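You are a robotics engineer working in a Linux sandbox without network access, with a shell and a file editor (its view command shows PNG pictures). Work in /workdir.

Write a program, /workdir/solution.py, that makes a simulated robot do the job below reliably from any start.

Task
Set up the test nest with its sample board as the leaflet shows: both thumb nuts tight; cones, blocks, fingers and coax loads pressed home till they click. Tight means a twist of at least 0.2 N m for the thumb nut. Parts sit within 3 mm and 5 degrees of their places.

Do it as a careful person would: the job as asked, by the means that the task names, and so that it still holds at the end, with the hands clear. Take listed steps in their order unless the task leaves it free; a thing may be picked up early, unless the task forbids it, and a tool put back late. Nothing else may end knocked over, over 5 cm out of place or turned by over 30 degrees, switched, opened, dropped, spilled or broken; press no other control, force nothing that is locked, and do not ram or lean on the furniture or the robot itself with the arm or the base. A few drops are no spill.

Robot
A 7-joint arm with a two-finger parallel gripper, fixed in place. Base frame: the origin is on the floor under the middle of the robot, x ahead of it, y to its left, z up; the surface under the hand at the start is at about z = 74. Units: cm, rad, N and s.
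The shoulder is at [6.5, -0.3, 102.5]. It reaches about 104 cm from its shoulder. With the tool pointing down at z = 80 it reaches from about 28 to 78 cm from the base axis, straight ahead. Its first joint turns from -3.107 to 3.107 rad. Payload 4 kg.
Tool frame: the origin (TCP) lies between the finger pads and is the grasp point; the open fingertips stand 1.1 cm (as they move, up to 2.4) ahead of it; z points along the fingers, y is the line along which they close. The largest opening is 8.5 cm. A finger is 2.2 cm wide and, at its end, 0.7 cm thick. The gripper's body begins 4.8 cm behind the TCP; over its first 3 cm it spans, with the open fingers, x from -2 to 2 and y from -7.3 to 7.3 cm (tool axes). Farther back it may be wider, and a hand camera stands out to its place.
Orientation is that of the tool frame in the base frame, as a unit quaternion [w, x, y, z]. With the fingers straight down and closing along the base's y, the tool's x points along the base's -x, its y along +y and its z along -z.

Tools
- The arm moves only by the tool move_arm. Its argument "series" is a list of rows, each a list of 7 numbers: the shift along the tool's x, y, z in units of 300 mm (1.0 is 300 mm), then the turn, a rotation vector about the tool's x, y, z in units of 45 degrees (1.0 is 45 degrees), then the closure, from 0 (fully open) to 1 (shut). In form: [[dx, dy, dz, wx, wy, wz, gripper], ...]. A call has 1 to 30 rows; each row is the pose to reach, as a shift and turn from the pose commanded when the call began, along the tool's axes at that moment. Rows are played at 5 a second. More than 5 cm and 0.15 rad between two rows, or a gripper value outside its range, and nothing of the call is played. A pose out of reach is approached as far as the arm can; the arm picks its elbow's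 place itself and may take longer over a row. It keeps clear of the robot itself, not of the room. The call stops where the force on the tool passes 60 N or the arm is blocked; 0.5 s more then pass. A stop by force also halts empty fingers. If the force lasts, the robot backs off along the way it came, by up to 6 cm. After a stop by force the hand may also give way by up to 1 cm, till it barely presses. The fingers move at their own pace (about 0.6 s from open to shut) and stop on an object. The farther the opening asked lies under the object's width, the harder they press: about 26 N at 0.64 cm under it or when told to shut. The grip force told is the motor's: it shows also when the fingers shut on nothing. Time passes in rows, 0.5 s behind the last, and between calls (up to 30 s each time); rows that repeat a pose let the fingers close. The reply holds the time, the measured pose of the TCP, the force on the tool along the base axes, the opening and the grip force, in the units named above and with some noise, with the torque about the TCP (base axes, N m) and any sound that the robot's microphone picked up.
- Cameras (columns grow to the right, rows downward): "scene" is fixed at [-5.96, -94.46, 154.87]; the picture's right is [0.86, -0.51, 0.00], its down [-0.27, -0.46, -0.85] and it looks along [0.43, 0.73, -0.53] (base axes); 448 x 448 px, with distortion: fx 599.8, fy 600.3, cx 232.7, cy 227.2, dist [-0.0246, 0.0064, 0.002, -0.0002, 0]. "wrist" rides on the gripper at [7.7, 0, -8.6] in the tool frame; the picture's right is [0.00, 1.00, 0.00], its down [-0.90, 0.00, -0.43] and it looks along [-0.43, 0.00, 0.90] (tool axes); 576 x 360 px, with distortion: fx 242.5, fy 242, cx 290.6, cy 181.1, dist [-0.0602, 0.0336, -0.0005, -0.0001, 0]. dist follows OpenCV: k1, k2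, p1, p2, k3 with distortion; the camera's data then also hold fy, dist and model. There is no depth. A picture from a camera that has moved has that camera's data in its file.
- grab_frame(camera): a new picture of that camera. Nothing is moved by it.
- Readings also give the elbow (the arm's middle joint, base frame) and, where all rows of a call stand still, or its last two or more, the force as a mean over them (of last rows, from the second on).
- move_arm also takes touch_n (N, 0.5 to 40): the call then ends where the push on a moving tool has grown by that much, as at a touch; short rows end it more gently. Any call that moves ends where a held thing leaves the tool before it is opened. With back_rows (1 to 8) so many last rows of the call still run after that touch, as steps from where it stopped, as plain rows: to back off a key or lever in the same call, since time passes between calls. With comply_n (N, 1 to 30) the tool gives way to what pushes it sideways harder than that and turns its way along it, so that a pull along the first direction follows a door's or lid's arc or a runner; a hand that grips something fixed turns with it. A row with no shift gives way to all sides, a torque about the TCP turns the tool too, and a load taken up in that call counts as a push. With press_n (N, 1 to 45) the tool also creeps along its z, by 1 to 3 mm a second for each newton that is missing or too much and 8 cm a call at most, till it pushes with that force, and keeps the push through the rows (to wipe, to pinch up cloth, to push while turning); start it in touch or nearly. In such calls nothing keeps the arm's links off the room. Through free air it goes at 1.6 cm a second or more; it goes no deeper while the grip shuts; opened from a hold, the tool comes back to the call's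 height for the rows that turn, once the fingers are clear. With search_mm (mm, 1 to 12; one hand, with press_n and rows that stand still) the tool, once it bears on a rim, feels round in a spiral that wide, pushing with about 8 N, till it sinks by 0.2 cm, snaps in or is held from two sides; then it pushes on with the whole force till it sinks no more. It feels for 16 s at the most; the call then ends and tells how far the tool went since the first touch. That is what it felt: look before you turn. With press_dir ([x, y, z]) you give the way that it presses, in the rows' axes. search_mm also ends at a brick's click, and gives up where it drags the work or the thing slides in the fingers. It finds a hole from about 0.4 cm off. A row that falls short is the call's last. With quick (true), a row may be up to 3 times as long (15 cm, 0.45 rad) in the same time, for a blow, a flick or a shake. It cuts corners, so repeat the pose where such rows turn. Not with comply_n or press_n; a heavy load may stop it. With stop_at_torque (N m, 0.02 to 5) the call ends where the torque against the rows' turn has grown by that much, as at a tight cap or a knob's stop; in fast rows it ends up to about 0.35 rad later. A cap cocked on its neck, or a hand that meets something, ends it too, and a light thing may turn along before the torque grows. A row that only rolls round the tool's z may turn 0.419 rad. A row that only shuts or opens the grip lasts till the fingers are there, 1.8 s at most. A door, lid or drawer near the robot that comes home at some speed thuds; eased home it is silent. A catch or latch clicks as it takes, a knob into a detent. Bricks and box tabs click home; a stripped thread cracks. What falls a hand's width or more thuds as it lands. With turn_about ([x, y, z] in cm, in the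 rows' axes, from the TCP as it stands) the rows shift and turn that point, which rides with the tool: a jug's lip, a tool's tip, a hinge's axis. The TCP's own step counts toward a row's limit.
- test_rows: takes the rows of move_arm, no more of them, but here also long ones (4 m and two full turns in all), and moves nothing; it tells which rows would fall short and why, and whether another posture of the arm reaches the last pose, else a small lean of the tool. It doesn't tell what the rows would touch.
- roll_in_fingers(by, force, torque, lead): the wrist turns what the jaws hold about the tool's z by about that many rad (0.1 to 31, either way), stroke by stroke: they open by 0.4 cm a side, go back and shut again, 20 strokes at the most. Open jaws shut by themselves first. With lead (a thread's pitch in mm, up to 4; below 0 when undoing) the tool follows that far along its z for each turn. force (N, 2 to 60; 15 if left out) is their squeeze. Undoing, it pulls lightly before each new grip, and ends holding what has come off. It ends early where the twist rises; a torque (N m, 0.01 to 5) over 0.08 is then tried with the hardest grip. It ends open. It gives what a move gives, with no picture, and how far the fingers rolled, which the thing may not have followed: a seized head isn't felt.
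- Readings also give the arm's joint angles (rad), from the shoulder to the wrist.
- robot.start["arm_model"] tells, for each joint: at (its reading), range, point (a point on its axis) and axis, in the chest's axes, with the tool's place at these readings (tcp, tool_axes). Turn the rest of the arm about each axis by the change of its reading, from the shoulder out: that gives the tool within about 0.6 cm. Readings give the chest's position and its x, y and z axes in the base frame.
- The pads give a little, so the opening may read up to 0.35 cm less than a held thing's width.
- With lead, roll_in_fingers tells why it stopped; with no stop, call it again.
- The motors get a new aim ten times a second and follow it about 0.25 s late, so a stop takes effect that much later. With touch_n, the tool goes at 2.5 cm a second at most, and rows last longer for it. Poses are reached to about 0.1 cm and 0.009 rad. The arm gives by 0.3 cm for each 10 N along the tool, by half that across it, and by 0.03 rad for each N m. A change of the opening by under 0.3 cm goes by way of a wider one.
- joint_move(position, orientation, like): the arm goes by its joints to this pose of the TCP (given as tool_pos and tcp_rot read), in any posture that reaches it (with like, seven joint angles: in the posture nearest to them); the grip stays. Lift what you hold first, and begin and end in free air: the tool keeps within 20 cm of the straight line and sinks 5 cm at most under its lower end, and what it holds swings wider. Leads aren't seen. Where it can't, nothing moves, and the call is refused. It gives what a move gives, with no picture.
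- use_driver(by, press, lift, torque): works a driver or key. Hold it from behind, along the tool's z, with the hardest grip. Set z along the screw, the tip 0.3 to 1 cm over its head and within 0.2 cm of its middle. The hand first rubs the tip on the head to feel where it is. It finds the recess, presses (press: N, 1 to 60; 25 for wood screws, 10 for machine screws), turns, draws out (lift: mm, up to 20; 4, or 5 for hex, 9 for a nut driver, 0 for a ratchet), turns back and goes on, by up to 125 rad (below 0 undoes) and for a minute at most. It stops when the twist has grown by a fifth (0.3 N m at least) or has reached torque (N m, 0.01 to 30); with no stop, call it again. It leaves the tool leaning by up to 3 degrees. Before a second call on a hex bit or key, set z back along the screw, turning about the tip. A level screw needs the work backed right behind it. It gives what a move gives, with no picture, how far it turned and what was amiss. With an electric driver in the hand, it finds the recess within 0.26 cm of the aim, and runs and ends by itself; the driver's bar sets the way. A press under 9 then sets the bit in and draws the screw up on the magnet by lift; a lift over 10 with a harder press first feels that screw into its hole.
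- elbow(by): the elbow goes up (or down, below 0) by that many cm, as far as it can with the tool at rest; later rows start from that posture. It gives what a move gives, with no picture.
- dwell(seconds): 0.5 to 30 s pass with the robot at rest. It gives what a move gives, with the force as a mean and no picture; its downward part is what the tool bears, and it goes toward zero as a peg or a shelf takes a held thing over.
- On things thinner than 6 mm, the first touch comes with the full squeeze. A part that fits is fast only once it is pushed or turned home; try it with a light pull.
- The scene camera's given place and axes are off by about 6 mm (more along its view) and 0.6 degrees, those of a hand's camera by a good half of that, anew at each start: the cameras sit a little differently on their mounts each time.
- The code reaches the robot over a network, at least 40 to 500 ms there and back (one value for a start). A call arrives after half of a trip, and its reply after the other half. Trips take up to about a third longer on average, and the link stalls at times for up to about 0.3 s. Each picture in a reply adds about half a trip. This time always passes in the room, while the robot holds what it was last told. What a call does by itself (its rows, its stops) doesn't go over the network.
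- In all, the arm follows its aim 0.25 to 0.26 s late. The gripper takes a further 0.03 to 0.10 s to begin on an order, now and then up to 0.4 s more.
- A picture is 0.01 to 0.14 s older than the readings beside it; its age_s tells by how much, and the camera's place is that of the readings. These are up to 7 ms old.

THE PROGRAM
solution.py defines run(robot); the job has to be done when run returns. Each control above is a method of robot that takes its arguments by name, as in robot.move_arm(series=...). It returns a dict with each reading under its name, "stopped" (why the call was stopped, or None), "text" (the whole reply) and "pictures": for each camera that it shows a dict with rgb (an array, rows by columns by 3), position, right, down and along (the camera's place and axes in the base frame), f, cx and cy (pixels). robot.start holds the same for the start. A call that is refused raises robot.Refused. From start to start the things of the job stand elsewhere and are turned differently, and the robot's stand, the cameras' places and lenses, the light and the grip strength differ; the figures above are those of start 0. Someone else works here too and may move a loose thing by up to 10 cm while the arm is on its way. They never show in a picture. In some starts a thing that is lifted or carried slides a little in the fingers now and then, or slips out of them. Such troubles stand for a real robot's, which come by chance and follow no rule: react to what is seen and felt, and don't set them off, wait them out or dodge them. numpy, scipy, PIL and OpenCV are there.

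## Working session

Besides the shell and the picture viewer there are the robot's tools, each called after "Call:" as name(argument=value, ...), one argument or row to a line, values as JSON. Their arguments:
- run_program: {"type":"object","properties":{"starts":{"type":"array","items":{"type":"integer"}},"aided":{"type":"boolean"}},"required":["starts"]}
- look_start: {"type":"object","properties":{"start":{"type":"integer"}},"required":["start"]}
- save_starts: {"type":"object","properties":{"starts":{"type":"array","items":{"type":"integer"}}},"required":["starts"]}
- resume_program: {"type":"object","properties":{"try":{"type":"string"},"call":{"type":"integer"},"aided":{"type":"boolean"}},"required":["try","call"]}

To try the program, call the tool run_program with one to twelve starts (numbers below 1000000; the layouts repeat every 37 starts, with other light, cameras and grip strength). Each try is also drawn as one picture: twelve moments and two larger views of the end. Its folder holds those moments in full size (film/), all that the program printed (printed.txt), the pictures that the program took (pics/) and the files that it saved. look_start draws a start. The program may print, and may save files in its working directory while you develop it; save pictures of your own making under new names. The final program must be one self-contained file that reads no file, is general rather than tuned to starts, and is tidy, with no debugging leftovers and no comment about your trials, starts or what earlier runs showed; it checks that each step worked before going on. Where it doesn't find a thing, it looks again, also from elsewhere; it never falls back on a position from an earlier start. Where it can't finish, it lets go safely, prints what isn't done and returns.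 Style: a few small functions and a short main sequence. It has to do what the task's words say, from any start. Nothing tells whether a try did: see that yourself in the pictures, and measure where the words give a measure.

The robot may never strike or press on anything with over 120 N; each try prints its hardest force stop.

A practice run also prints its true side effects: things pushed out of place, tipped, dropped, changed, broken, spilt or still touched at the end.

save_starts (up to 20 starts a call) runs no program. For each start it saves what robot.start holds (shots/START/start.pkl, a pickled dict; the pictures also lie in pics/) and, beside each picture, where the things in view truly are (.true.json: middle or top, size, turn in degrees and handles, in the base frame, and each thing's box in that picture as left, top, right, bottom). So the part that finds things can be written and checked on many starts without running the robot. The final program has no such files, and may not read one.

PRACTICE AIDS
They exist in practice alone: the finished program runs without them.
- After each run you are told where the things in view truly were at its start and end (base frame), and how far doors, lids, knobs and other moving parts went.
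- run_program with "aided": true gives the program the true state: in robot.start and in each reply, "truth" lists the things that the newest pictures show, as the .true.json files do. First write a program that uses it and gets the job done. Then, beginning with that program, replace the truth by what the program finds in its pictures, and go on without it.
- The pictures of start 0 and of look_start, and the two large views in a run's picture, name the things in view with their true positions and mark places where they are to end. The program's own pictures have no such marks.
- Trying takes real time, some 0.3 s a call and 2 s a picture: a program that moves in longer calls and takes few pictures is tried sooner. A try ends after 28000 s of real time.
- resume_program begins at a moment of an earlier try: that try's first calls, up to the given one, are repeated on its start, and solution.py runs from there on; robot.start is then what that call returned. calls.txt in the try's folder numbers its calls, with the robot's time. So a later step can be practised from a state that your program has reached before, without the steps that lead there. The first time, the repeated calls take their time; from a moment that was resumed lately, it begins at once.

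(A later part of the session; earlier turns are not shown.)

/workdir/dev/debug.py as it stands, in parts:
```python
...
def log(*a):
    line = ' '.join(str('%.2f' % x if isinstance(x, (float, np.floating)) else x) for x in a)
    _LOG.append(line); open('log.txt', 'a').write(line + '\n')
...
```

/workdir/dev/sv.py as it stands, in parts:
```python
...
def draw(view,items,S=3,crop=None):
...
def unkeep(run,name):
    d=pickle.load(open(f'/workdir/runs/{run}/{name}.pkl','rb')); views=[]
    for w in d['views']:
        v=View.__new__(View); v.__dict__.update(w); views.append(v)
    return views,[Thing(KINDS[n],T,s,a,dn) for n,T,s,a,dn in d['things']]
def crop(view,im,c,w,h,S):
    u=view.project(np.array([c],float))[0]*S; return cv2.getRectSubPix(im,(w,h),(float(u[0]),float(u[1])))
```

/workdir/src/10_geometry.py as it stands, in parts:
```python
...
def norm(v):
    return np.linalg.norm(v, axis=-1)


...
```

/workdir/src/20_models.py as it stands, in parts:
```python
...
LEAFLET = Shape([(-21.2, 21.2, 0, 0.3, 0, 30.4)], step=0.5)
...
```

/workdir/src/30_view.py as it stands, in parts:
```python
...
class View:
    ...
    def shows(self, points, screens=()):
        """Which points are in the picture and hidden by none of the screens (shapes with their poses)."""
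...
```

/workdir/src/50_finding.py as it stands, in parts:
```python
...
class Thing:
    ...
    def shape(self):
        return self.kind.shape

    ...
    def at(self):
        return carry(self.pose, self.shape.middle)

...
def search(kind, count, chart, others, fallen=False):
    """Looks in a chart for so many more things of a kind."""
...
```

```bash
cd /workdir && cat > dev/sum.py <<'E'
import sys,glob,re
run=sys.argv[1]; sel=sys.argv[2:]
for d in sorted(glob.glob(f'/workdir/runs/{run}_start*'),key=lambda d:int(d.split('start')[-1])):
    k=d.split('start')[-1]
    if sel and k not in sel: continue
    L=open(d+'/log.txt').read().split('\n'); cur=''; last=''; n=0; print('== start',k)
    for i,l in enumerate(L):
        if re.match(r'\w.* (direct|staging)',l): cur=' '.join(l.split()[:3])+' '+re.search(r't=\S+',l).group(0); n+=1
        f=l.split(); nxt=L[i+1].strip() if i+1<len(L) and L[i+1].startswith('  [') else ''
        show=(l.startswith(('MISHAP','  seek','  search','  press 32','  press 44','  undo','  note')) or (l.startswith('  hold') and (float(f[2])>2.5 or float(f[1])<0.35))
              or (l.startswith('survey') and "['" in l) or (l.startswith('  see ') and float(re.search(r' \d (\d\.\d\d) ',l).group(1))<0.45) or (l.startswith('  top') and 'False' in l))
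        if show:
            l=re.sub(r"np\.float64\((.{5}).*?\)",r'\1',l); l=re.sub(r'(\d\.\d\d)\d+',r'\1',l); l=re.sub(r"'the tool went since the first touch",'went',l); l=re.sub(r"stopped in row \d+: ",'',l); l=re.sub(r' +',' ',l)
            if l[:30]==last[:30] and l.startswith('MISHAP no way'): continue
            print(f'[{cur}]' if cur else '',l[:135],nxt); last=l; cur=''
E
python3 dev/sum.py 019
```

```text
== start 1
[cone direct 1.27 t=143.5]  hold 0.34 1.57 [-0.06 0.03 0.03] [0.12 1.16 0. ] 1.38 [008_hold]
[cone direct 1.26 t=178.5]  hold 0.53 2.78 [-0. 0.08 0.03] [ 0.35 -1.94 0.01] 1.35 [012_hold]
  search [-0.06 0.18 0.4 ] [ 0. -0.2 -0.3] 1.35 [went: [-0.13, 0.17, -0.59]', 'it sank and bears again, or is held from two sides; the c 
[cone direct 1.30 t=216.1]  hold 0.38 2.66 [-0.06 0.04 -0.08] [0.09 0.08 0. ] 1.36 [016_hold]
[board direct 1.03 t=389.6]  hold 0.57 2.74 [-0.05 0.07 0.12] [ 0.11 -0.22 0.16] 3.21 [039_hold]
[plate direct 0.59 t=515.6]  hold 0.83 5.94 [-0.1 0.09 -0.04] [-0.1 0.28 0.18] 4.98 [051_hold]
[finger staging 0.79 t=962.1] MISHAP no way leads there t=970.0 [47.32 5.87 89. ] 4.48 [063_mishap]
[finger staging 0.79 t=981.7] MISHAP no way leads there t=989.6 [47.56 5.92 97.01] 4.48 [065_mishap]
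[finger staging 0.79 t=991.5] MISHAP no way leads there t=999.2 [ 47.45 5.92 101. ] 4.48 [066_mishap]
[finger staging 0.79 t=1001.2] MISHAP no way leads there t=1009.1 [ 47.43 6.04 105.03] 4.48 [067_mishap]
== start 2
[plate direct 0.64 t=426.7]  hold 0.82 5.81 [ 0.04 0.02 -0.06] [-0.01 0.24 0.02] 5.00 [048_hold]
[finger staging 0.66 t=1118.1]  see finger 3 0.00 [0.09 0.56 0.17] 2.31 [084_see]
  seek finger 3 [] [085_seek]
  seek finger 16 [(0.58, array([55.98, 11.11, 79.54]), -1.0)] [086_seek]
== start 3
[cone direct 1.25 t=125.3]  search [-0.06 0.03 0.45] [0.5 1.1 0.1] 1.40 [went: [-0.17, 0.03, -0.55]', 'it sank and bears again, or is held from two sides; the com 
[sleeve direct 0.59 t=420.2] MISHAP the arm was stopped on its way (the held thing left the tool; the commanded pose is now the measured one) t=435.8 [61.11 4.11 93 [047_mishap]
  seek sleeve 0 [] [048_seek]
  seek sleeve 13 [(0.77, array([60.17, 20.4 , 76.5 ]), 1.0),] [049_seek]
[plate direct 0.59 t=505.2]  hold 0.83 13.05 [ 0.08 0.03 -0.1 ] [-0.05 0.02 -0.14] 5.04 [056_hold]
[nut direct 0.73 t=535.2]  hold 0.82 3.75 [0.03 0.03 0.23] [ 0.02 0.58 -0. ] 2.56 [060_hold]
[finger staging 0.53 t=1079.6]  see finger 1 0.01 [ 0.2 -0.22 -0. ] 0.38 [081_see]
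  seek finger 3 [(0.80, array([52.71, 22.28, 74.69]), -8.48, False)] [082_seek]
[finger direct 3.51 t=1107.2]  hold 0.78 2.56 [-0.06 0.03 0.21] [-0.02 4.12 0.02] 1.30 [086_hold]
[finger direct 3.24 t=1185.0]  hold 0.71 2.83 [-0. 0.06 0.15] [-0.09 4.42 0.07] 1.32 [094_hold]
== start 4
[blue block direct t=309.9]  hold 0.88 4.57 [0.02 0. 0.31] [ 0.02 -0.4 -0.01] 2.80 [031_hold]
[green block staging t=340.4]  hold 0.73 2.69 [-0.22 0. 0.13] [ 0.01 -1.26 -0.02] 2.81 [035_hold]
[plate direct 0.64 t=531.1]  hold 0.90 10.07 [ 0.06 -0.01 0.34] [-0.09 0.42 -0.09] 5.00 [057_hold]
[nut direct 0.74 t=556.9]  hold 0.88 2.53 [ 0.01 -0. -0.01] [ 0.02 4.56 -0. ] 2.56 [061_hold]
[nut direct 0.74 t=791.9]  search [ 0.07 -0.03 0.75] [ 0.8 -0.3 0. ] 2.56 [went: [0.06, -0.03, -0.7]', 'it sank and bears again, or is held from two sides; the c 
[finger direct 3.48 t=1036.3]  hold 0.56 4.05 [ 0.02 -0.06 0.22] [ 0.03 5.35 -0.07] 1.36 [075_hold]
[finger direct 3.58 t=1299.1] MISHAP the arm was stopped on its way (the held thing left the tool; the commanded pose is now the measured one) t=1329.3 [51.34 4.13 9 [098_mishap]
  seek finger 0 [] [099_seek]
  seek finger 13 [(0.72, array([51.69, 10.87, 74.69]), -1.15, False)] [100_seek]
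[load direct 1.02 t=1463.7]  press 32 [ 0.12 -0.03 -0.43] [-5.3 0. 31. ] 1.30 [] 
  press 44 [ 0.12 -0.03 -0.44] [-7.8 -1.4 42.5] 1.30 [] [113_top]
== start 5
[cone direct 1.26 t=84.3]  hold 0.57 4.51 [0.07 0.07 0.13] [ 0.26 -1.09 0.01] 1.35 [004_hold]
[cone direct 1.24 t=147.8]  search [-0.24 0.22 0.37] [ 0.3 0.3 -1. ] 1.37 [went: [-0.34, 0.18, -0.57]', 'it sank and bears again, or is held from two sides; the c 
[yellow block direct t=302.6] MISHAP the arm was stopped on its way (the held thing left the tool; the commanded pose is now the measured one) t=326.8 [59.13 10.09 8 [023_mishap]
  seek yellow block 0 [] [024_seek]
  seek yellow block 13 [(0.77, array([60.01, 27.11, 75.06]), -1.0)] [025_seek]
== start 6
[red block staging t=293.1]  hold 0.91 3.17 [-0.24 0. 0.09] [ 0. -0.16 -0. ] 1.80 [024_hold]
[plate direct 0.60 t=651.7]  hold 0.86 6.13 [ 0.04 0.01 -0.06] [-0.05 0.16 -0.1 ] 5.01 [060_hold]
[nut direct 0.73 t=912.6]  search [ 0.65 -0.11 1.46] [1.9 2.8 7.7] 2.73 [went: [0.58, -0.14, 0.0]'] 
 MISHAP the nut did not go in t=955.9 [47.15 16.38 87.38] 2.73 [071_mishap]
  seek nut 3 [(0.91, array([74.05, 14.22, 74.75]), 1.0),] [075_seek]
 MISHAP the nut did not go home t=1170.4 [ 46.5 17.44 101.21] 3.95 [076_mishap]
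[nut direct 0.98 t=1177.2]  see nut 1 0.01 [ 0.08 0.23 -0. ] 0.00 [077_see]
  seek nut 3 [] [078_seek]
  seek nut 14 [(0.61, array([56.48, 17.09, 81.68]), -2.94, False)] [079_seek]
== start 7
== start 8
[yellow block staging t=236.5]  hold 0.93 2.66 [-0.18 -0. 0.03] [-0.02 -1.39 0.03] 2.78 [020_hold]
[nut direct 0.73 t=520.1]  seek nut 3 [(0.41, array([31.54, 24.12, 75.38]), -9.31, False)] [058_seek]
 MISHAP the nut did not go home t=753.4 [ 46.39 21.42 101.1 ] 3.87 [059_mishap]
[nut direct 0.73 t=762.6]  search [ 0.46 -0.25 1.49] [1.9 2.3 7.1] 2.54 [went: [0.49, -0.26, 0.0]'] 
 MISHAP the nut did not go in t=805.9 [46.99 20.26 87.43] 2.54 [064_mishap]
  search [ 0.61 -0.21 1.48] [0.9 2.9 7.1] 2.54 [went: [0.57, -0.22, 0.0]'] 
 MISHAP the nut did not go in t=830.6 [47.14 20.29 87.42] 2.54 [067_mishap]
  search [ 0.53 -0.23 1.47] [1.1 2.6 6.1] 2.54 [went: [0.54, -0.23, 0.0]'] 
 MISHAP the nut did not go in t=855.1 [47.07 20.32 87.41] 2.54 [070_mishap]
  search [ 0.48 -0.28 1.45] [0.3 2.3 5.9] 2.54 [went: [0.52, -0.31, 0.0]'] 
 MISHAP the nut did not go in t=879.7 [47.05 20.25 87.39] 2.54 [073_mishap]
  search [ 0.61 -0.23 1.45] [0.5 2.5 7. ] 2.54 [went: [0.58, -0.25, 0.0]'] 
 MISHAP the nut did not go in t=904.3 [47.17 20.3 87.39] 2.54 [076_mishap]
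  search [ 0.5 -0.25 1.46] [1.8 3.6 6.9] 2.54 [went: [0.52, -0.28, 0.0]'] 
 MISHAP the nut did not go in t=929.2 [47.07 20.25 87.4 ] 2.54 [079_mishap]
  search [ 0.52 -0.28 1.46] [0.8 1.6 7.5] 2.54 [went: [0.51, -0.27, 0.0]'] 
 MISHAP the nut did not go in t=953.7 [47.08 20.23 87.4 ] 2.54 [082_mishap]
  search [ 0.56 -0.21 1.45] [1.5 3. 7.6] 2.54 [went: [0.56, -0.22, 0.0]'] 
 MISHAP the nut did not go in t=978.3 [47.08 20.3 87.39] 2.54 [085_mishap]
  search [ 0.57 -0.13 1.47] [1.3 3.8 5.7] 2.54 [went: [0.58, -0.16, 0.0]'] 
 MISHAP the nut did not go in t=1002.9 [47.13 20.38 87.41] 2.54 [088_mishap]
== start 9
[cone direct 1.24 t=140.2]  hold 0.00 0.00 [0. 0. 0.] [-0. 0. -0.] 0.00 [008_hold]
 MISHAP the arm was stopped over the nest (the held thing left the tool; the commanded pose is now the measured one) t=162.6 [ 33.75 -22 [010_mishap]
  seek cone 2 [(0.72, array([46.68, -0.61, 74.7 ]), 6.49, False)] [011_seek]
[cone direct 1.24 t=178.8]  search [-0.11 0.11 0.88] [ 3.4 1.1 10.3] 1.36 [went: [-0.08, 0.02, -0.01]'] 
 MISHAP the cone did not go in t=221.1 [ 33.66 -22.63 81.1 ] 1.36 [016_mishap]
  search [-0.03 0.07 0.89] [-2.6 -2.4 9. ] 1.36 [went: [0.02, 0.03, -0.02]'] 
 MISHAP the cone did not go in t=245.6 [ 33.74 -22.65 81.11] 1.36 [019_mishap]
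  search [-0.11 -0.01 0.9 ] [2. 5.3 6.7] 1.36 [went: [-0.05, -0.07, -0.01]'] 
 MISHAP the cone did not go in t=270.1 [ 33.69 -22.75 81.12] 1.36 [022_mishap]
  search [-0.18 -0.17 0.78] [4. 6.5 7.9] 1.36 [went: [-0.12, -0.2, -0.14]'] 
 MISHAP the cone did not go in t=294.5 [ 33.65 -22.88 81. ] 1.36 [025_mishap]
  hold 0.60 2.53 [0.01 0.03 0.06] [ 0.1 -1.26 0. ] 1.36 [026_hold]
[cone direct 1.24 t=309.0]  search [-0.15 0.2 0.43] [1.6 0.2 0.1] 1.41 [went: [-0.22, 0.27, -0.56]', 'it sank and bears again, or is held from two sides; the comm 
== start 10
[yellow block direct t=235.8]  see yellow block 1 0.00 [0. 0. 0.] 0.00 [018_see]
  seek yellow block 3 [(0.68, array([40.71, 18.98, 75.06]), -0.99, False)] [019_seek]
== start 11
[cone direct 1.27 t=79.3]  search [-0.14 0.12 0.41] [ 0.1 -1. 0.6] 1.36 [went: [-0.27, 0.09, -0.55]', 'it sank and bears again, or is held from two sides; the co 
[board staging 1.45 t=362.8]  hold 0.56 7.24 [0.1 0.05 0.1 ] [-0.23 -0.13 1.52] 3.23 [036_hold]
[plate direct 0.59 t=521.9]  hold 0.75 3.20 [ 0.01 0.05 -0.04] [-0.01 0.02 0.01] 5.02 [051_hold]
[nut direct 0.73 t=553.1]  search [-0.09 0.02 0.67] [ 0.1 -0.9 1. ] 2.77 [went: [-0.2, -0.03, -0.77]', 'it sank and bears again, or is held from two sides; the c 
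[finger staging 0.42 t=1271.8]  hold 0.75 2.65 [ 0.01 0.05 -0. ] [0.01 4.14 0.1 ] 1.36 [089_hold]
== start 12
[cone direct 1.31 t=125.9]  hold 0.69 3.78 [ 0.16 -0. -0.04] [ 0.04 -2.05 0. ] 1.38 [008_hold]
[board direct 0.83 t=367.9]  hold 0.63 2.72 [-0.01 0.02 0.02] [-0.44 1.95 0.12] 3.20 [039_hold]
[plate direct 0.64 t=488.3]  hold 0.88 4.66 [ 0.05 -0. -0.02] [-0.02 0.04 -0.06] 4.98 [051_hold]
[nut direct 0.73 t=522.1]  hold 0.86 3.49 [-0.02 0. 0.28] [ 0.01 -0.25 0. ] 2.57 [055_hold]
[load direct 1.03 t=1375.1]  search [-0.06 0.08 0.44] [ 1.1 -0.6 -0.6] 1.44 [went: [-0.14, 0.09, -0.49]', 'it sank and bears again, or is held from two sides; the  
```

```bash
cd /workdir && grep -h -A14 "^nut direct" runs/019_start8/log.txt | grep -v "^  \[" | head -14 | cut -c1-210; echo; grep -h -A24 "^nut direct.*t=912" runs/019_start6/log.txt | grep -v "^  \[" | cut -c1-210; for k in 1 2 3 4 11 12; do grep -h "torque asked\|stopped.*roll" runs/019_start$k/log.txt | cut -c1-100; done; grep -h -B1 -A14 "^load direct.*t=1463" runs/019_start4/log.txt | grep -v "^  \[" | cut -c1-150; grep heard runs/019_start4/trace.txt | tail -3 | sed 's/| tcp_rot.*heard/heard/'
```

```text
nut direct 0.73 0.00 pitch 0.00 t=520.1 64.62
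  see nut 1 0.82 [ 0.01 -0.03 -0.  ] 0.00
  see nut 1 0.60 [-0.03 -0.01 -0.  ] 0.01
  gripped 2.57 2.76 [ 0. -0. -0.] [ 0.5  0.8 -0.2]
  hold 0.90 1.26 [-0.09  0.01  0.02] [ 0.01 -0.13  0.  ] 2.57
  see base 1 0.65 [0.1  0.01 0.  ] 0.14
  bear [-0.01 -0.02  0.76] [-0.9 -0.7  4.8] 2.57 []
  roll [-0.07 -0.06  0.53] [ 0.   0.1 -0.3] 3.87 ['fingers rolled: 16.232', 'strokes: 6']
  roll [-0.18 -0.06  0.4 ] [0.3 0.1 0.1] 3.87 ['fingers rolled: 15.708', 'strokes: 6']
  roll [-0.07 -0.04  0.3 ] [0.1 0.5 0.5] 3.87 ['fingers rolled: 5.847', 'strokes: 5', 'stopped: the twist at the wrist rose to the torque asked for']
--
nut direct 0.73 0.00 pitch 0.00 t=762.6 74.03
  see nut 1 0.90 [-0.04 -0.14  0.  ] 0.01
  see nut 1 0.75 [-0.02  0.06 -0.  ] 0.00

nut direct 0.73 0.00 pitch 0.00 t=912.6 67.39
  see nut 1 0.81 [-0.01 -0.01 -0.  ] 0.00
  see nut 1 0.54 [-0.05  0.01 -0.  ] 0.01
  gripped 2.73 2.76 [-0.    0.02 -0.  ] [0.5 0.2 0.4]
  hold 0.83 0.57 [-0.05  0.02  0.08] [-0.    0.72 -0.  ] 2.73
  see base 1 0.82 [ 0.07  0.07 -0.  ] 0.34
  bear [0.06 0.01 1.47] [-1.1  0.   4.1] 2.73 []
  search [ 0.65 -0.11  1.46] [1.9 2.8 7.7] 2.73 ['the tool went since the first touch: [0.58, -0.14, 0.0]']
MISHAP the nut did not go in t=955.9 [47.15 16.38 87.38] 2.73
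  hold 0.82 0.49 [-0.04  0.01  0.06] [ 0.01  0.6  -0.  ] 2.73
  see base 1 0.79 [-0.01 -0.03  0.  ] 0.03
  bear [-0.06 -0.02  0.74] [-4.4 -1.8  4.7] 2.73 []
  roll [-0.08 -0.02  0.5 ] [ 0.  -1.1  0. ] 4.11 ['fingers rolled: 16.406', 'strokes: 6']
  roll [-0.06  0.07  0.4 ] [-0.6 -0.6  0.3] 4.11 ['fingers rolled: 15.708', 'strokes: 6']
  roll [-0.04 -0.02  0.33] [0.1 0.4 0.5] 4.07 ['fingers rolled: 5.62', 'strokes: 4', 'stopped: the twist at the wrist rose to the torque asked for']
  seek nut 3 [(0.9153615847870545, array([74.05, 14.22, 74.75]), np.float64(1.0), False)]
  roll [0.01 0.05 0.25] [-0.1 -0.2  0.9] 3.87 ['fingers rolled: 6.51', 'strokes: 5', 'stopped: the t
  roll [0.04 0.03 0.17] [ 0.2  0.  -0.2] 3.89 ['fingers rolled: 5.847', 'strokes: 5', 'stopped: the 
  roll [-0.01  0.03  0.26] [ 0.8 -0.4  0.6] 3.90 ['fingers rolled: 5.864', 'strokes: 4', 'stopped: t
  roll [0.01 0.09 0.23] [-0.5 -0.3 -0.2] 3.87 ['fingers rolled: 5.847', 'strokes: 4', 'stopped: the 
  roll [ 0.02 -0.02  0.07] [-0.3  0.1 -0.8] 3.89 ['fingers rolled: 5.847', 'strokes: 4', 'stopped: t
  roll [-0.   -0.01 -0.  ] [ 0.1 -0.2  0.4] 3.86 ['fingers rolled: 6.493', 'strokes: 5', 'stopped: t
  roll [-0.01  0.05  0.24] [ 0.1 -0.4 -0.1] 3.98 ['fingers rolled: 5.69', 'strokes: 4', 'stopped: th
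  roll [-0.12 -0.04  0.26] [-0.1  0.6  0.1] 4.19 ['fingers rolled: 2.199', 'strokes: 3', 'stopped: t
  roll [-0.06  0.07  0.1 ] [ 0.1  0.3 -0.2] 4.08 ['fingers rolled: 7.191', 'strokes: 5', 'stopped: t
  roll [-0.05 -0.02  0.02] [0.1 0.4 0.2] 3.88 ['fingers rolled: 5.847', 'strokes: 5', 'stopped: the 
  roll [ 0.01 -0.    0.18] [ 0.   0.7 -0.4] 3.84 ['fingers rolled: 6.021', 'strokes: 4', 'stopped: t
  roll [ 0.05 -0.01  0.07] [ 0.2 -0.4 -0.1] 3.87 ['fingers rolled: 5.847', 'strokes: 4', 'stopped: t
  top [ 0.04 -0.01  0.03] [-0.7  0.1  2.9] True
load direct 1.02 0.00 pitch 0.00 t=1463.7 120.54
  see load 1 0.68 [-0.01  0.04 -0.  ] 0.01
  see load 1 0.68 [-0.04  0.03  0.  ] 0.01
  gripped 1.45 1.44 [-0.    0.05  0.  ] [-0.3  1.1  0.6]
  hold 0.63 0.96 [-0.12 -0.01  0.14] [ 0.01 -1.26  0.  ] 1.45
  see base 1 0.83 [-0.08 -0.03  0.  ] 0.23
  bear [-0.02 -0.03  0.62] [-0.9 -0.4  4. ] 1.45 []
  press 20 [ 0.12 -0.03 -0.43] [-3.1 -1.8 18.5] 1.30 []
  press 32 [ 0.12 -0.03 -0.43] [-5.3  0.  31. ] 1.30 []
  press 44 [ 0.12 -0.03 -0.44] [-7.8 -1.4 42.5] 1.30 []
time: 1460.7 | tool_pos: [45.22, -9.42, 86.98] heard: snap
time: 1509.8 | tool_pos: [41.43, -2.06, 82.49] heard: snap
time: 1536.6 | tool_pos: [41.6, -8.01, 79.83] heard: snap
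```

```bash
cd /workdir && cat > dev/at.py <<'E'
# usage: at.py run/name x,y,z [n] ... : crops of the n nearest views round a point, raw and with known things
exec(open('/workdir/dev/sv.py').read())
rows=[]; W=int(os.environ.get('W',240)); S=int(os.environ.get('S',3))
for a,p in zip(sys.argv[1::2],sys.argv[2::2]):
    run,n=a.split('/'); f=glob.glob(f'runs/{run}/{n}*.pkl')[0]; at=np.array(eval(p),float)
    views,things=unkeep(run,os.path.basename(f)[:-4])
    vs=sorted([v for v in views if v.shows(at[None])[0]],key=lambda v:norm(v.eye-at))[:4]
    it=[(t.shape,t.pose) for t in things if t.shape is not LEAFLET and norm(t.at-at)<t.shape.radius+8]
    rows.append(np.hstack([crop(v,draw(v,it*(i==4),S),at,W,W,S) for i,v in enumerate((vs*4)[:4]+vs[:1])]))
cv2.imwrite('v/a.png',np.vstack(rows))
E
python3 dev/at.py 019_start2/001 45.1,25.3,76.6 019_start5/025 60,27.1,75 019_start10/019 40.7,19,75 019_start9/011 46.7,-0.6,74.7; python3 - <<'E'
exec(open('/workdir/dev/sv.py').read())
print([(t.at,round(t.score,2),t.askew,t.pose[2,2]) for t in unkeep('019_start2','001_survey')[1] if t.kind.name=='finger'])
E
```

```text
[(array([63.02, 26.14, 74.69]), 0.78, False, np.float64(-8.88840002383386e-10)), (array([37.3 , 11.68, 74.69]), 0.77, False, np.float64(-2.533947081821161e-09)), (array([40.04, -6.94, 74.69]), 0.7, False, np.float64(-3.580107767451289e-12)), (array([ 54.8 , -36.93,  75.01]), 0.92, True, np.float64(-0.042519312955271074))]
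```

View /workdir/v/a.png

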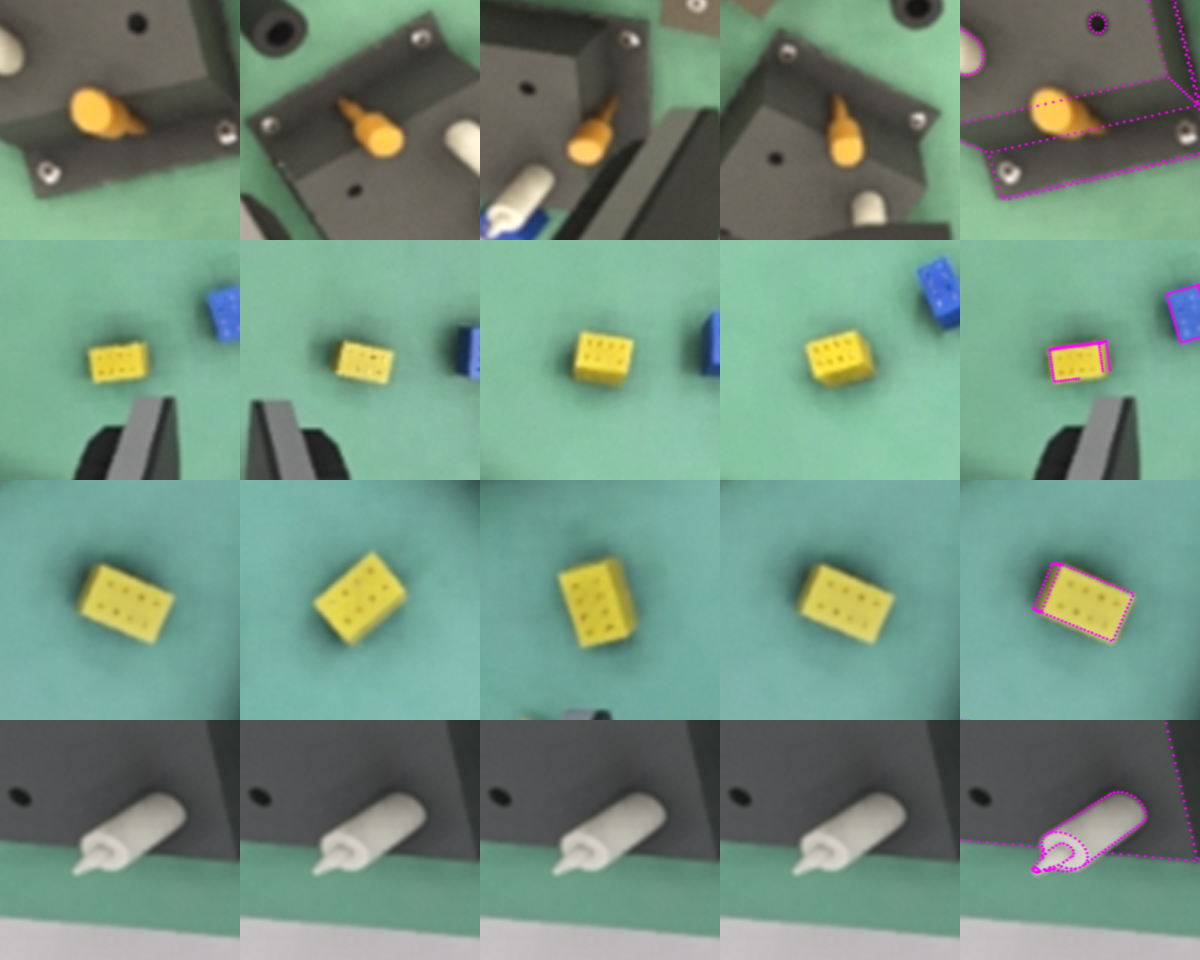

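```bash
cd /workdir; ls; wc -l src/*.py dev/*.py
```

```text
dev
pics
runs
shots
solution.py
src
start0
v
   191 src/10_geometry.py
    30 src/20_models.py
   186 src/30_view.py
    50 src/40_kinematics.py
   233 src/50_finding.py
    99 src/60_arm.py
   279 src/70_planning.py
   179 src/80_job.py
   264 src/85_handling.py
    15 src/90_main.py
    27 dev/arm0.py
    10 dev/at.py
    67 dev/base0.py
    20 dev/debug.py
     7 dev/hold.py
    13 dev/m1.py
    42 dev/m2.py
    18 dev/m3.py
    52 dev/meas.py
    13 dev/mont.py
    13 dev/run_a.py
    19 dev/run_r.py
    17 dev/run_survey.py
    92 dev/run_x.py
    14 dev/show.py
    12 dev/side.py
    15 dev/sum.py
    48 dev/sv.py
    11 dev/t1.py
     7 dev/t10.py
    18 dev/t11.py
    17 dev/t12.py
     7 dev/t13.py
     7 dev/t14.py
    14 dev/t15.py
    16 dev/t16.py
    22 dev/t2.py
     9 dev/t3.py
    19 dev/t4.py
    11 dev/t5.py
    10 dev/t6.py
    16 dev/t7.py
    14 dev/t8.py
    11 dev/t9.py
     6 dev/t_ik.py
  2240 total
```

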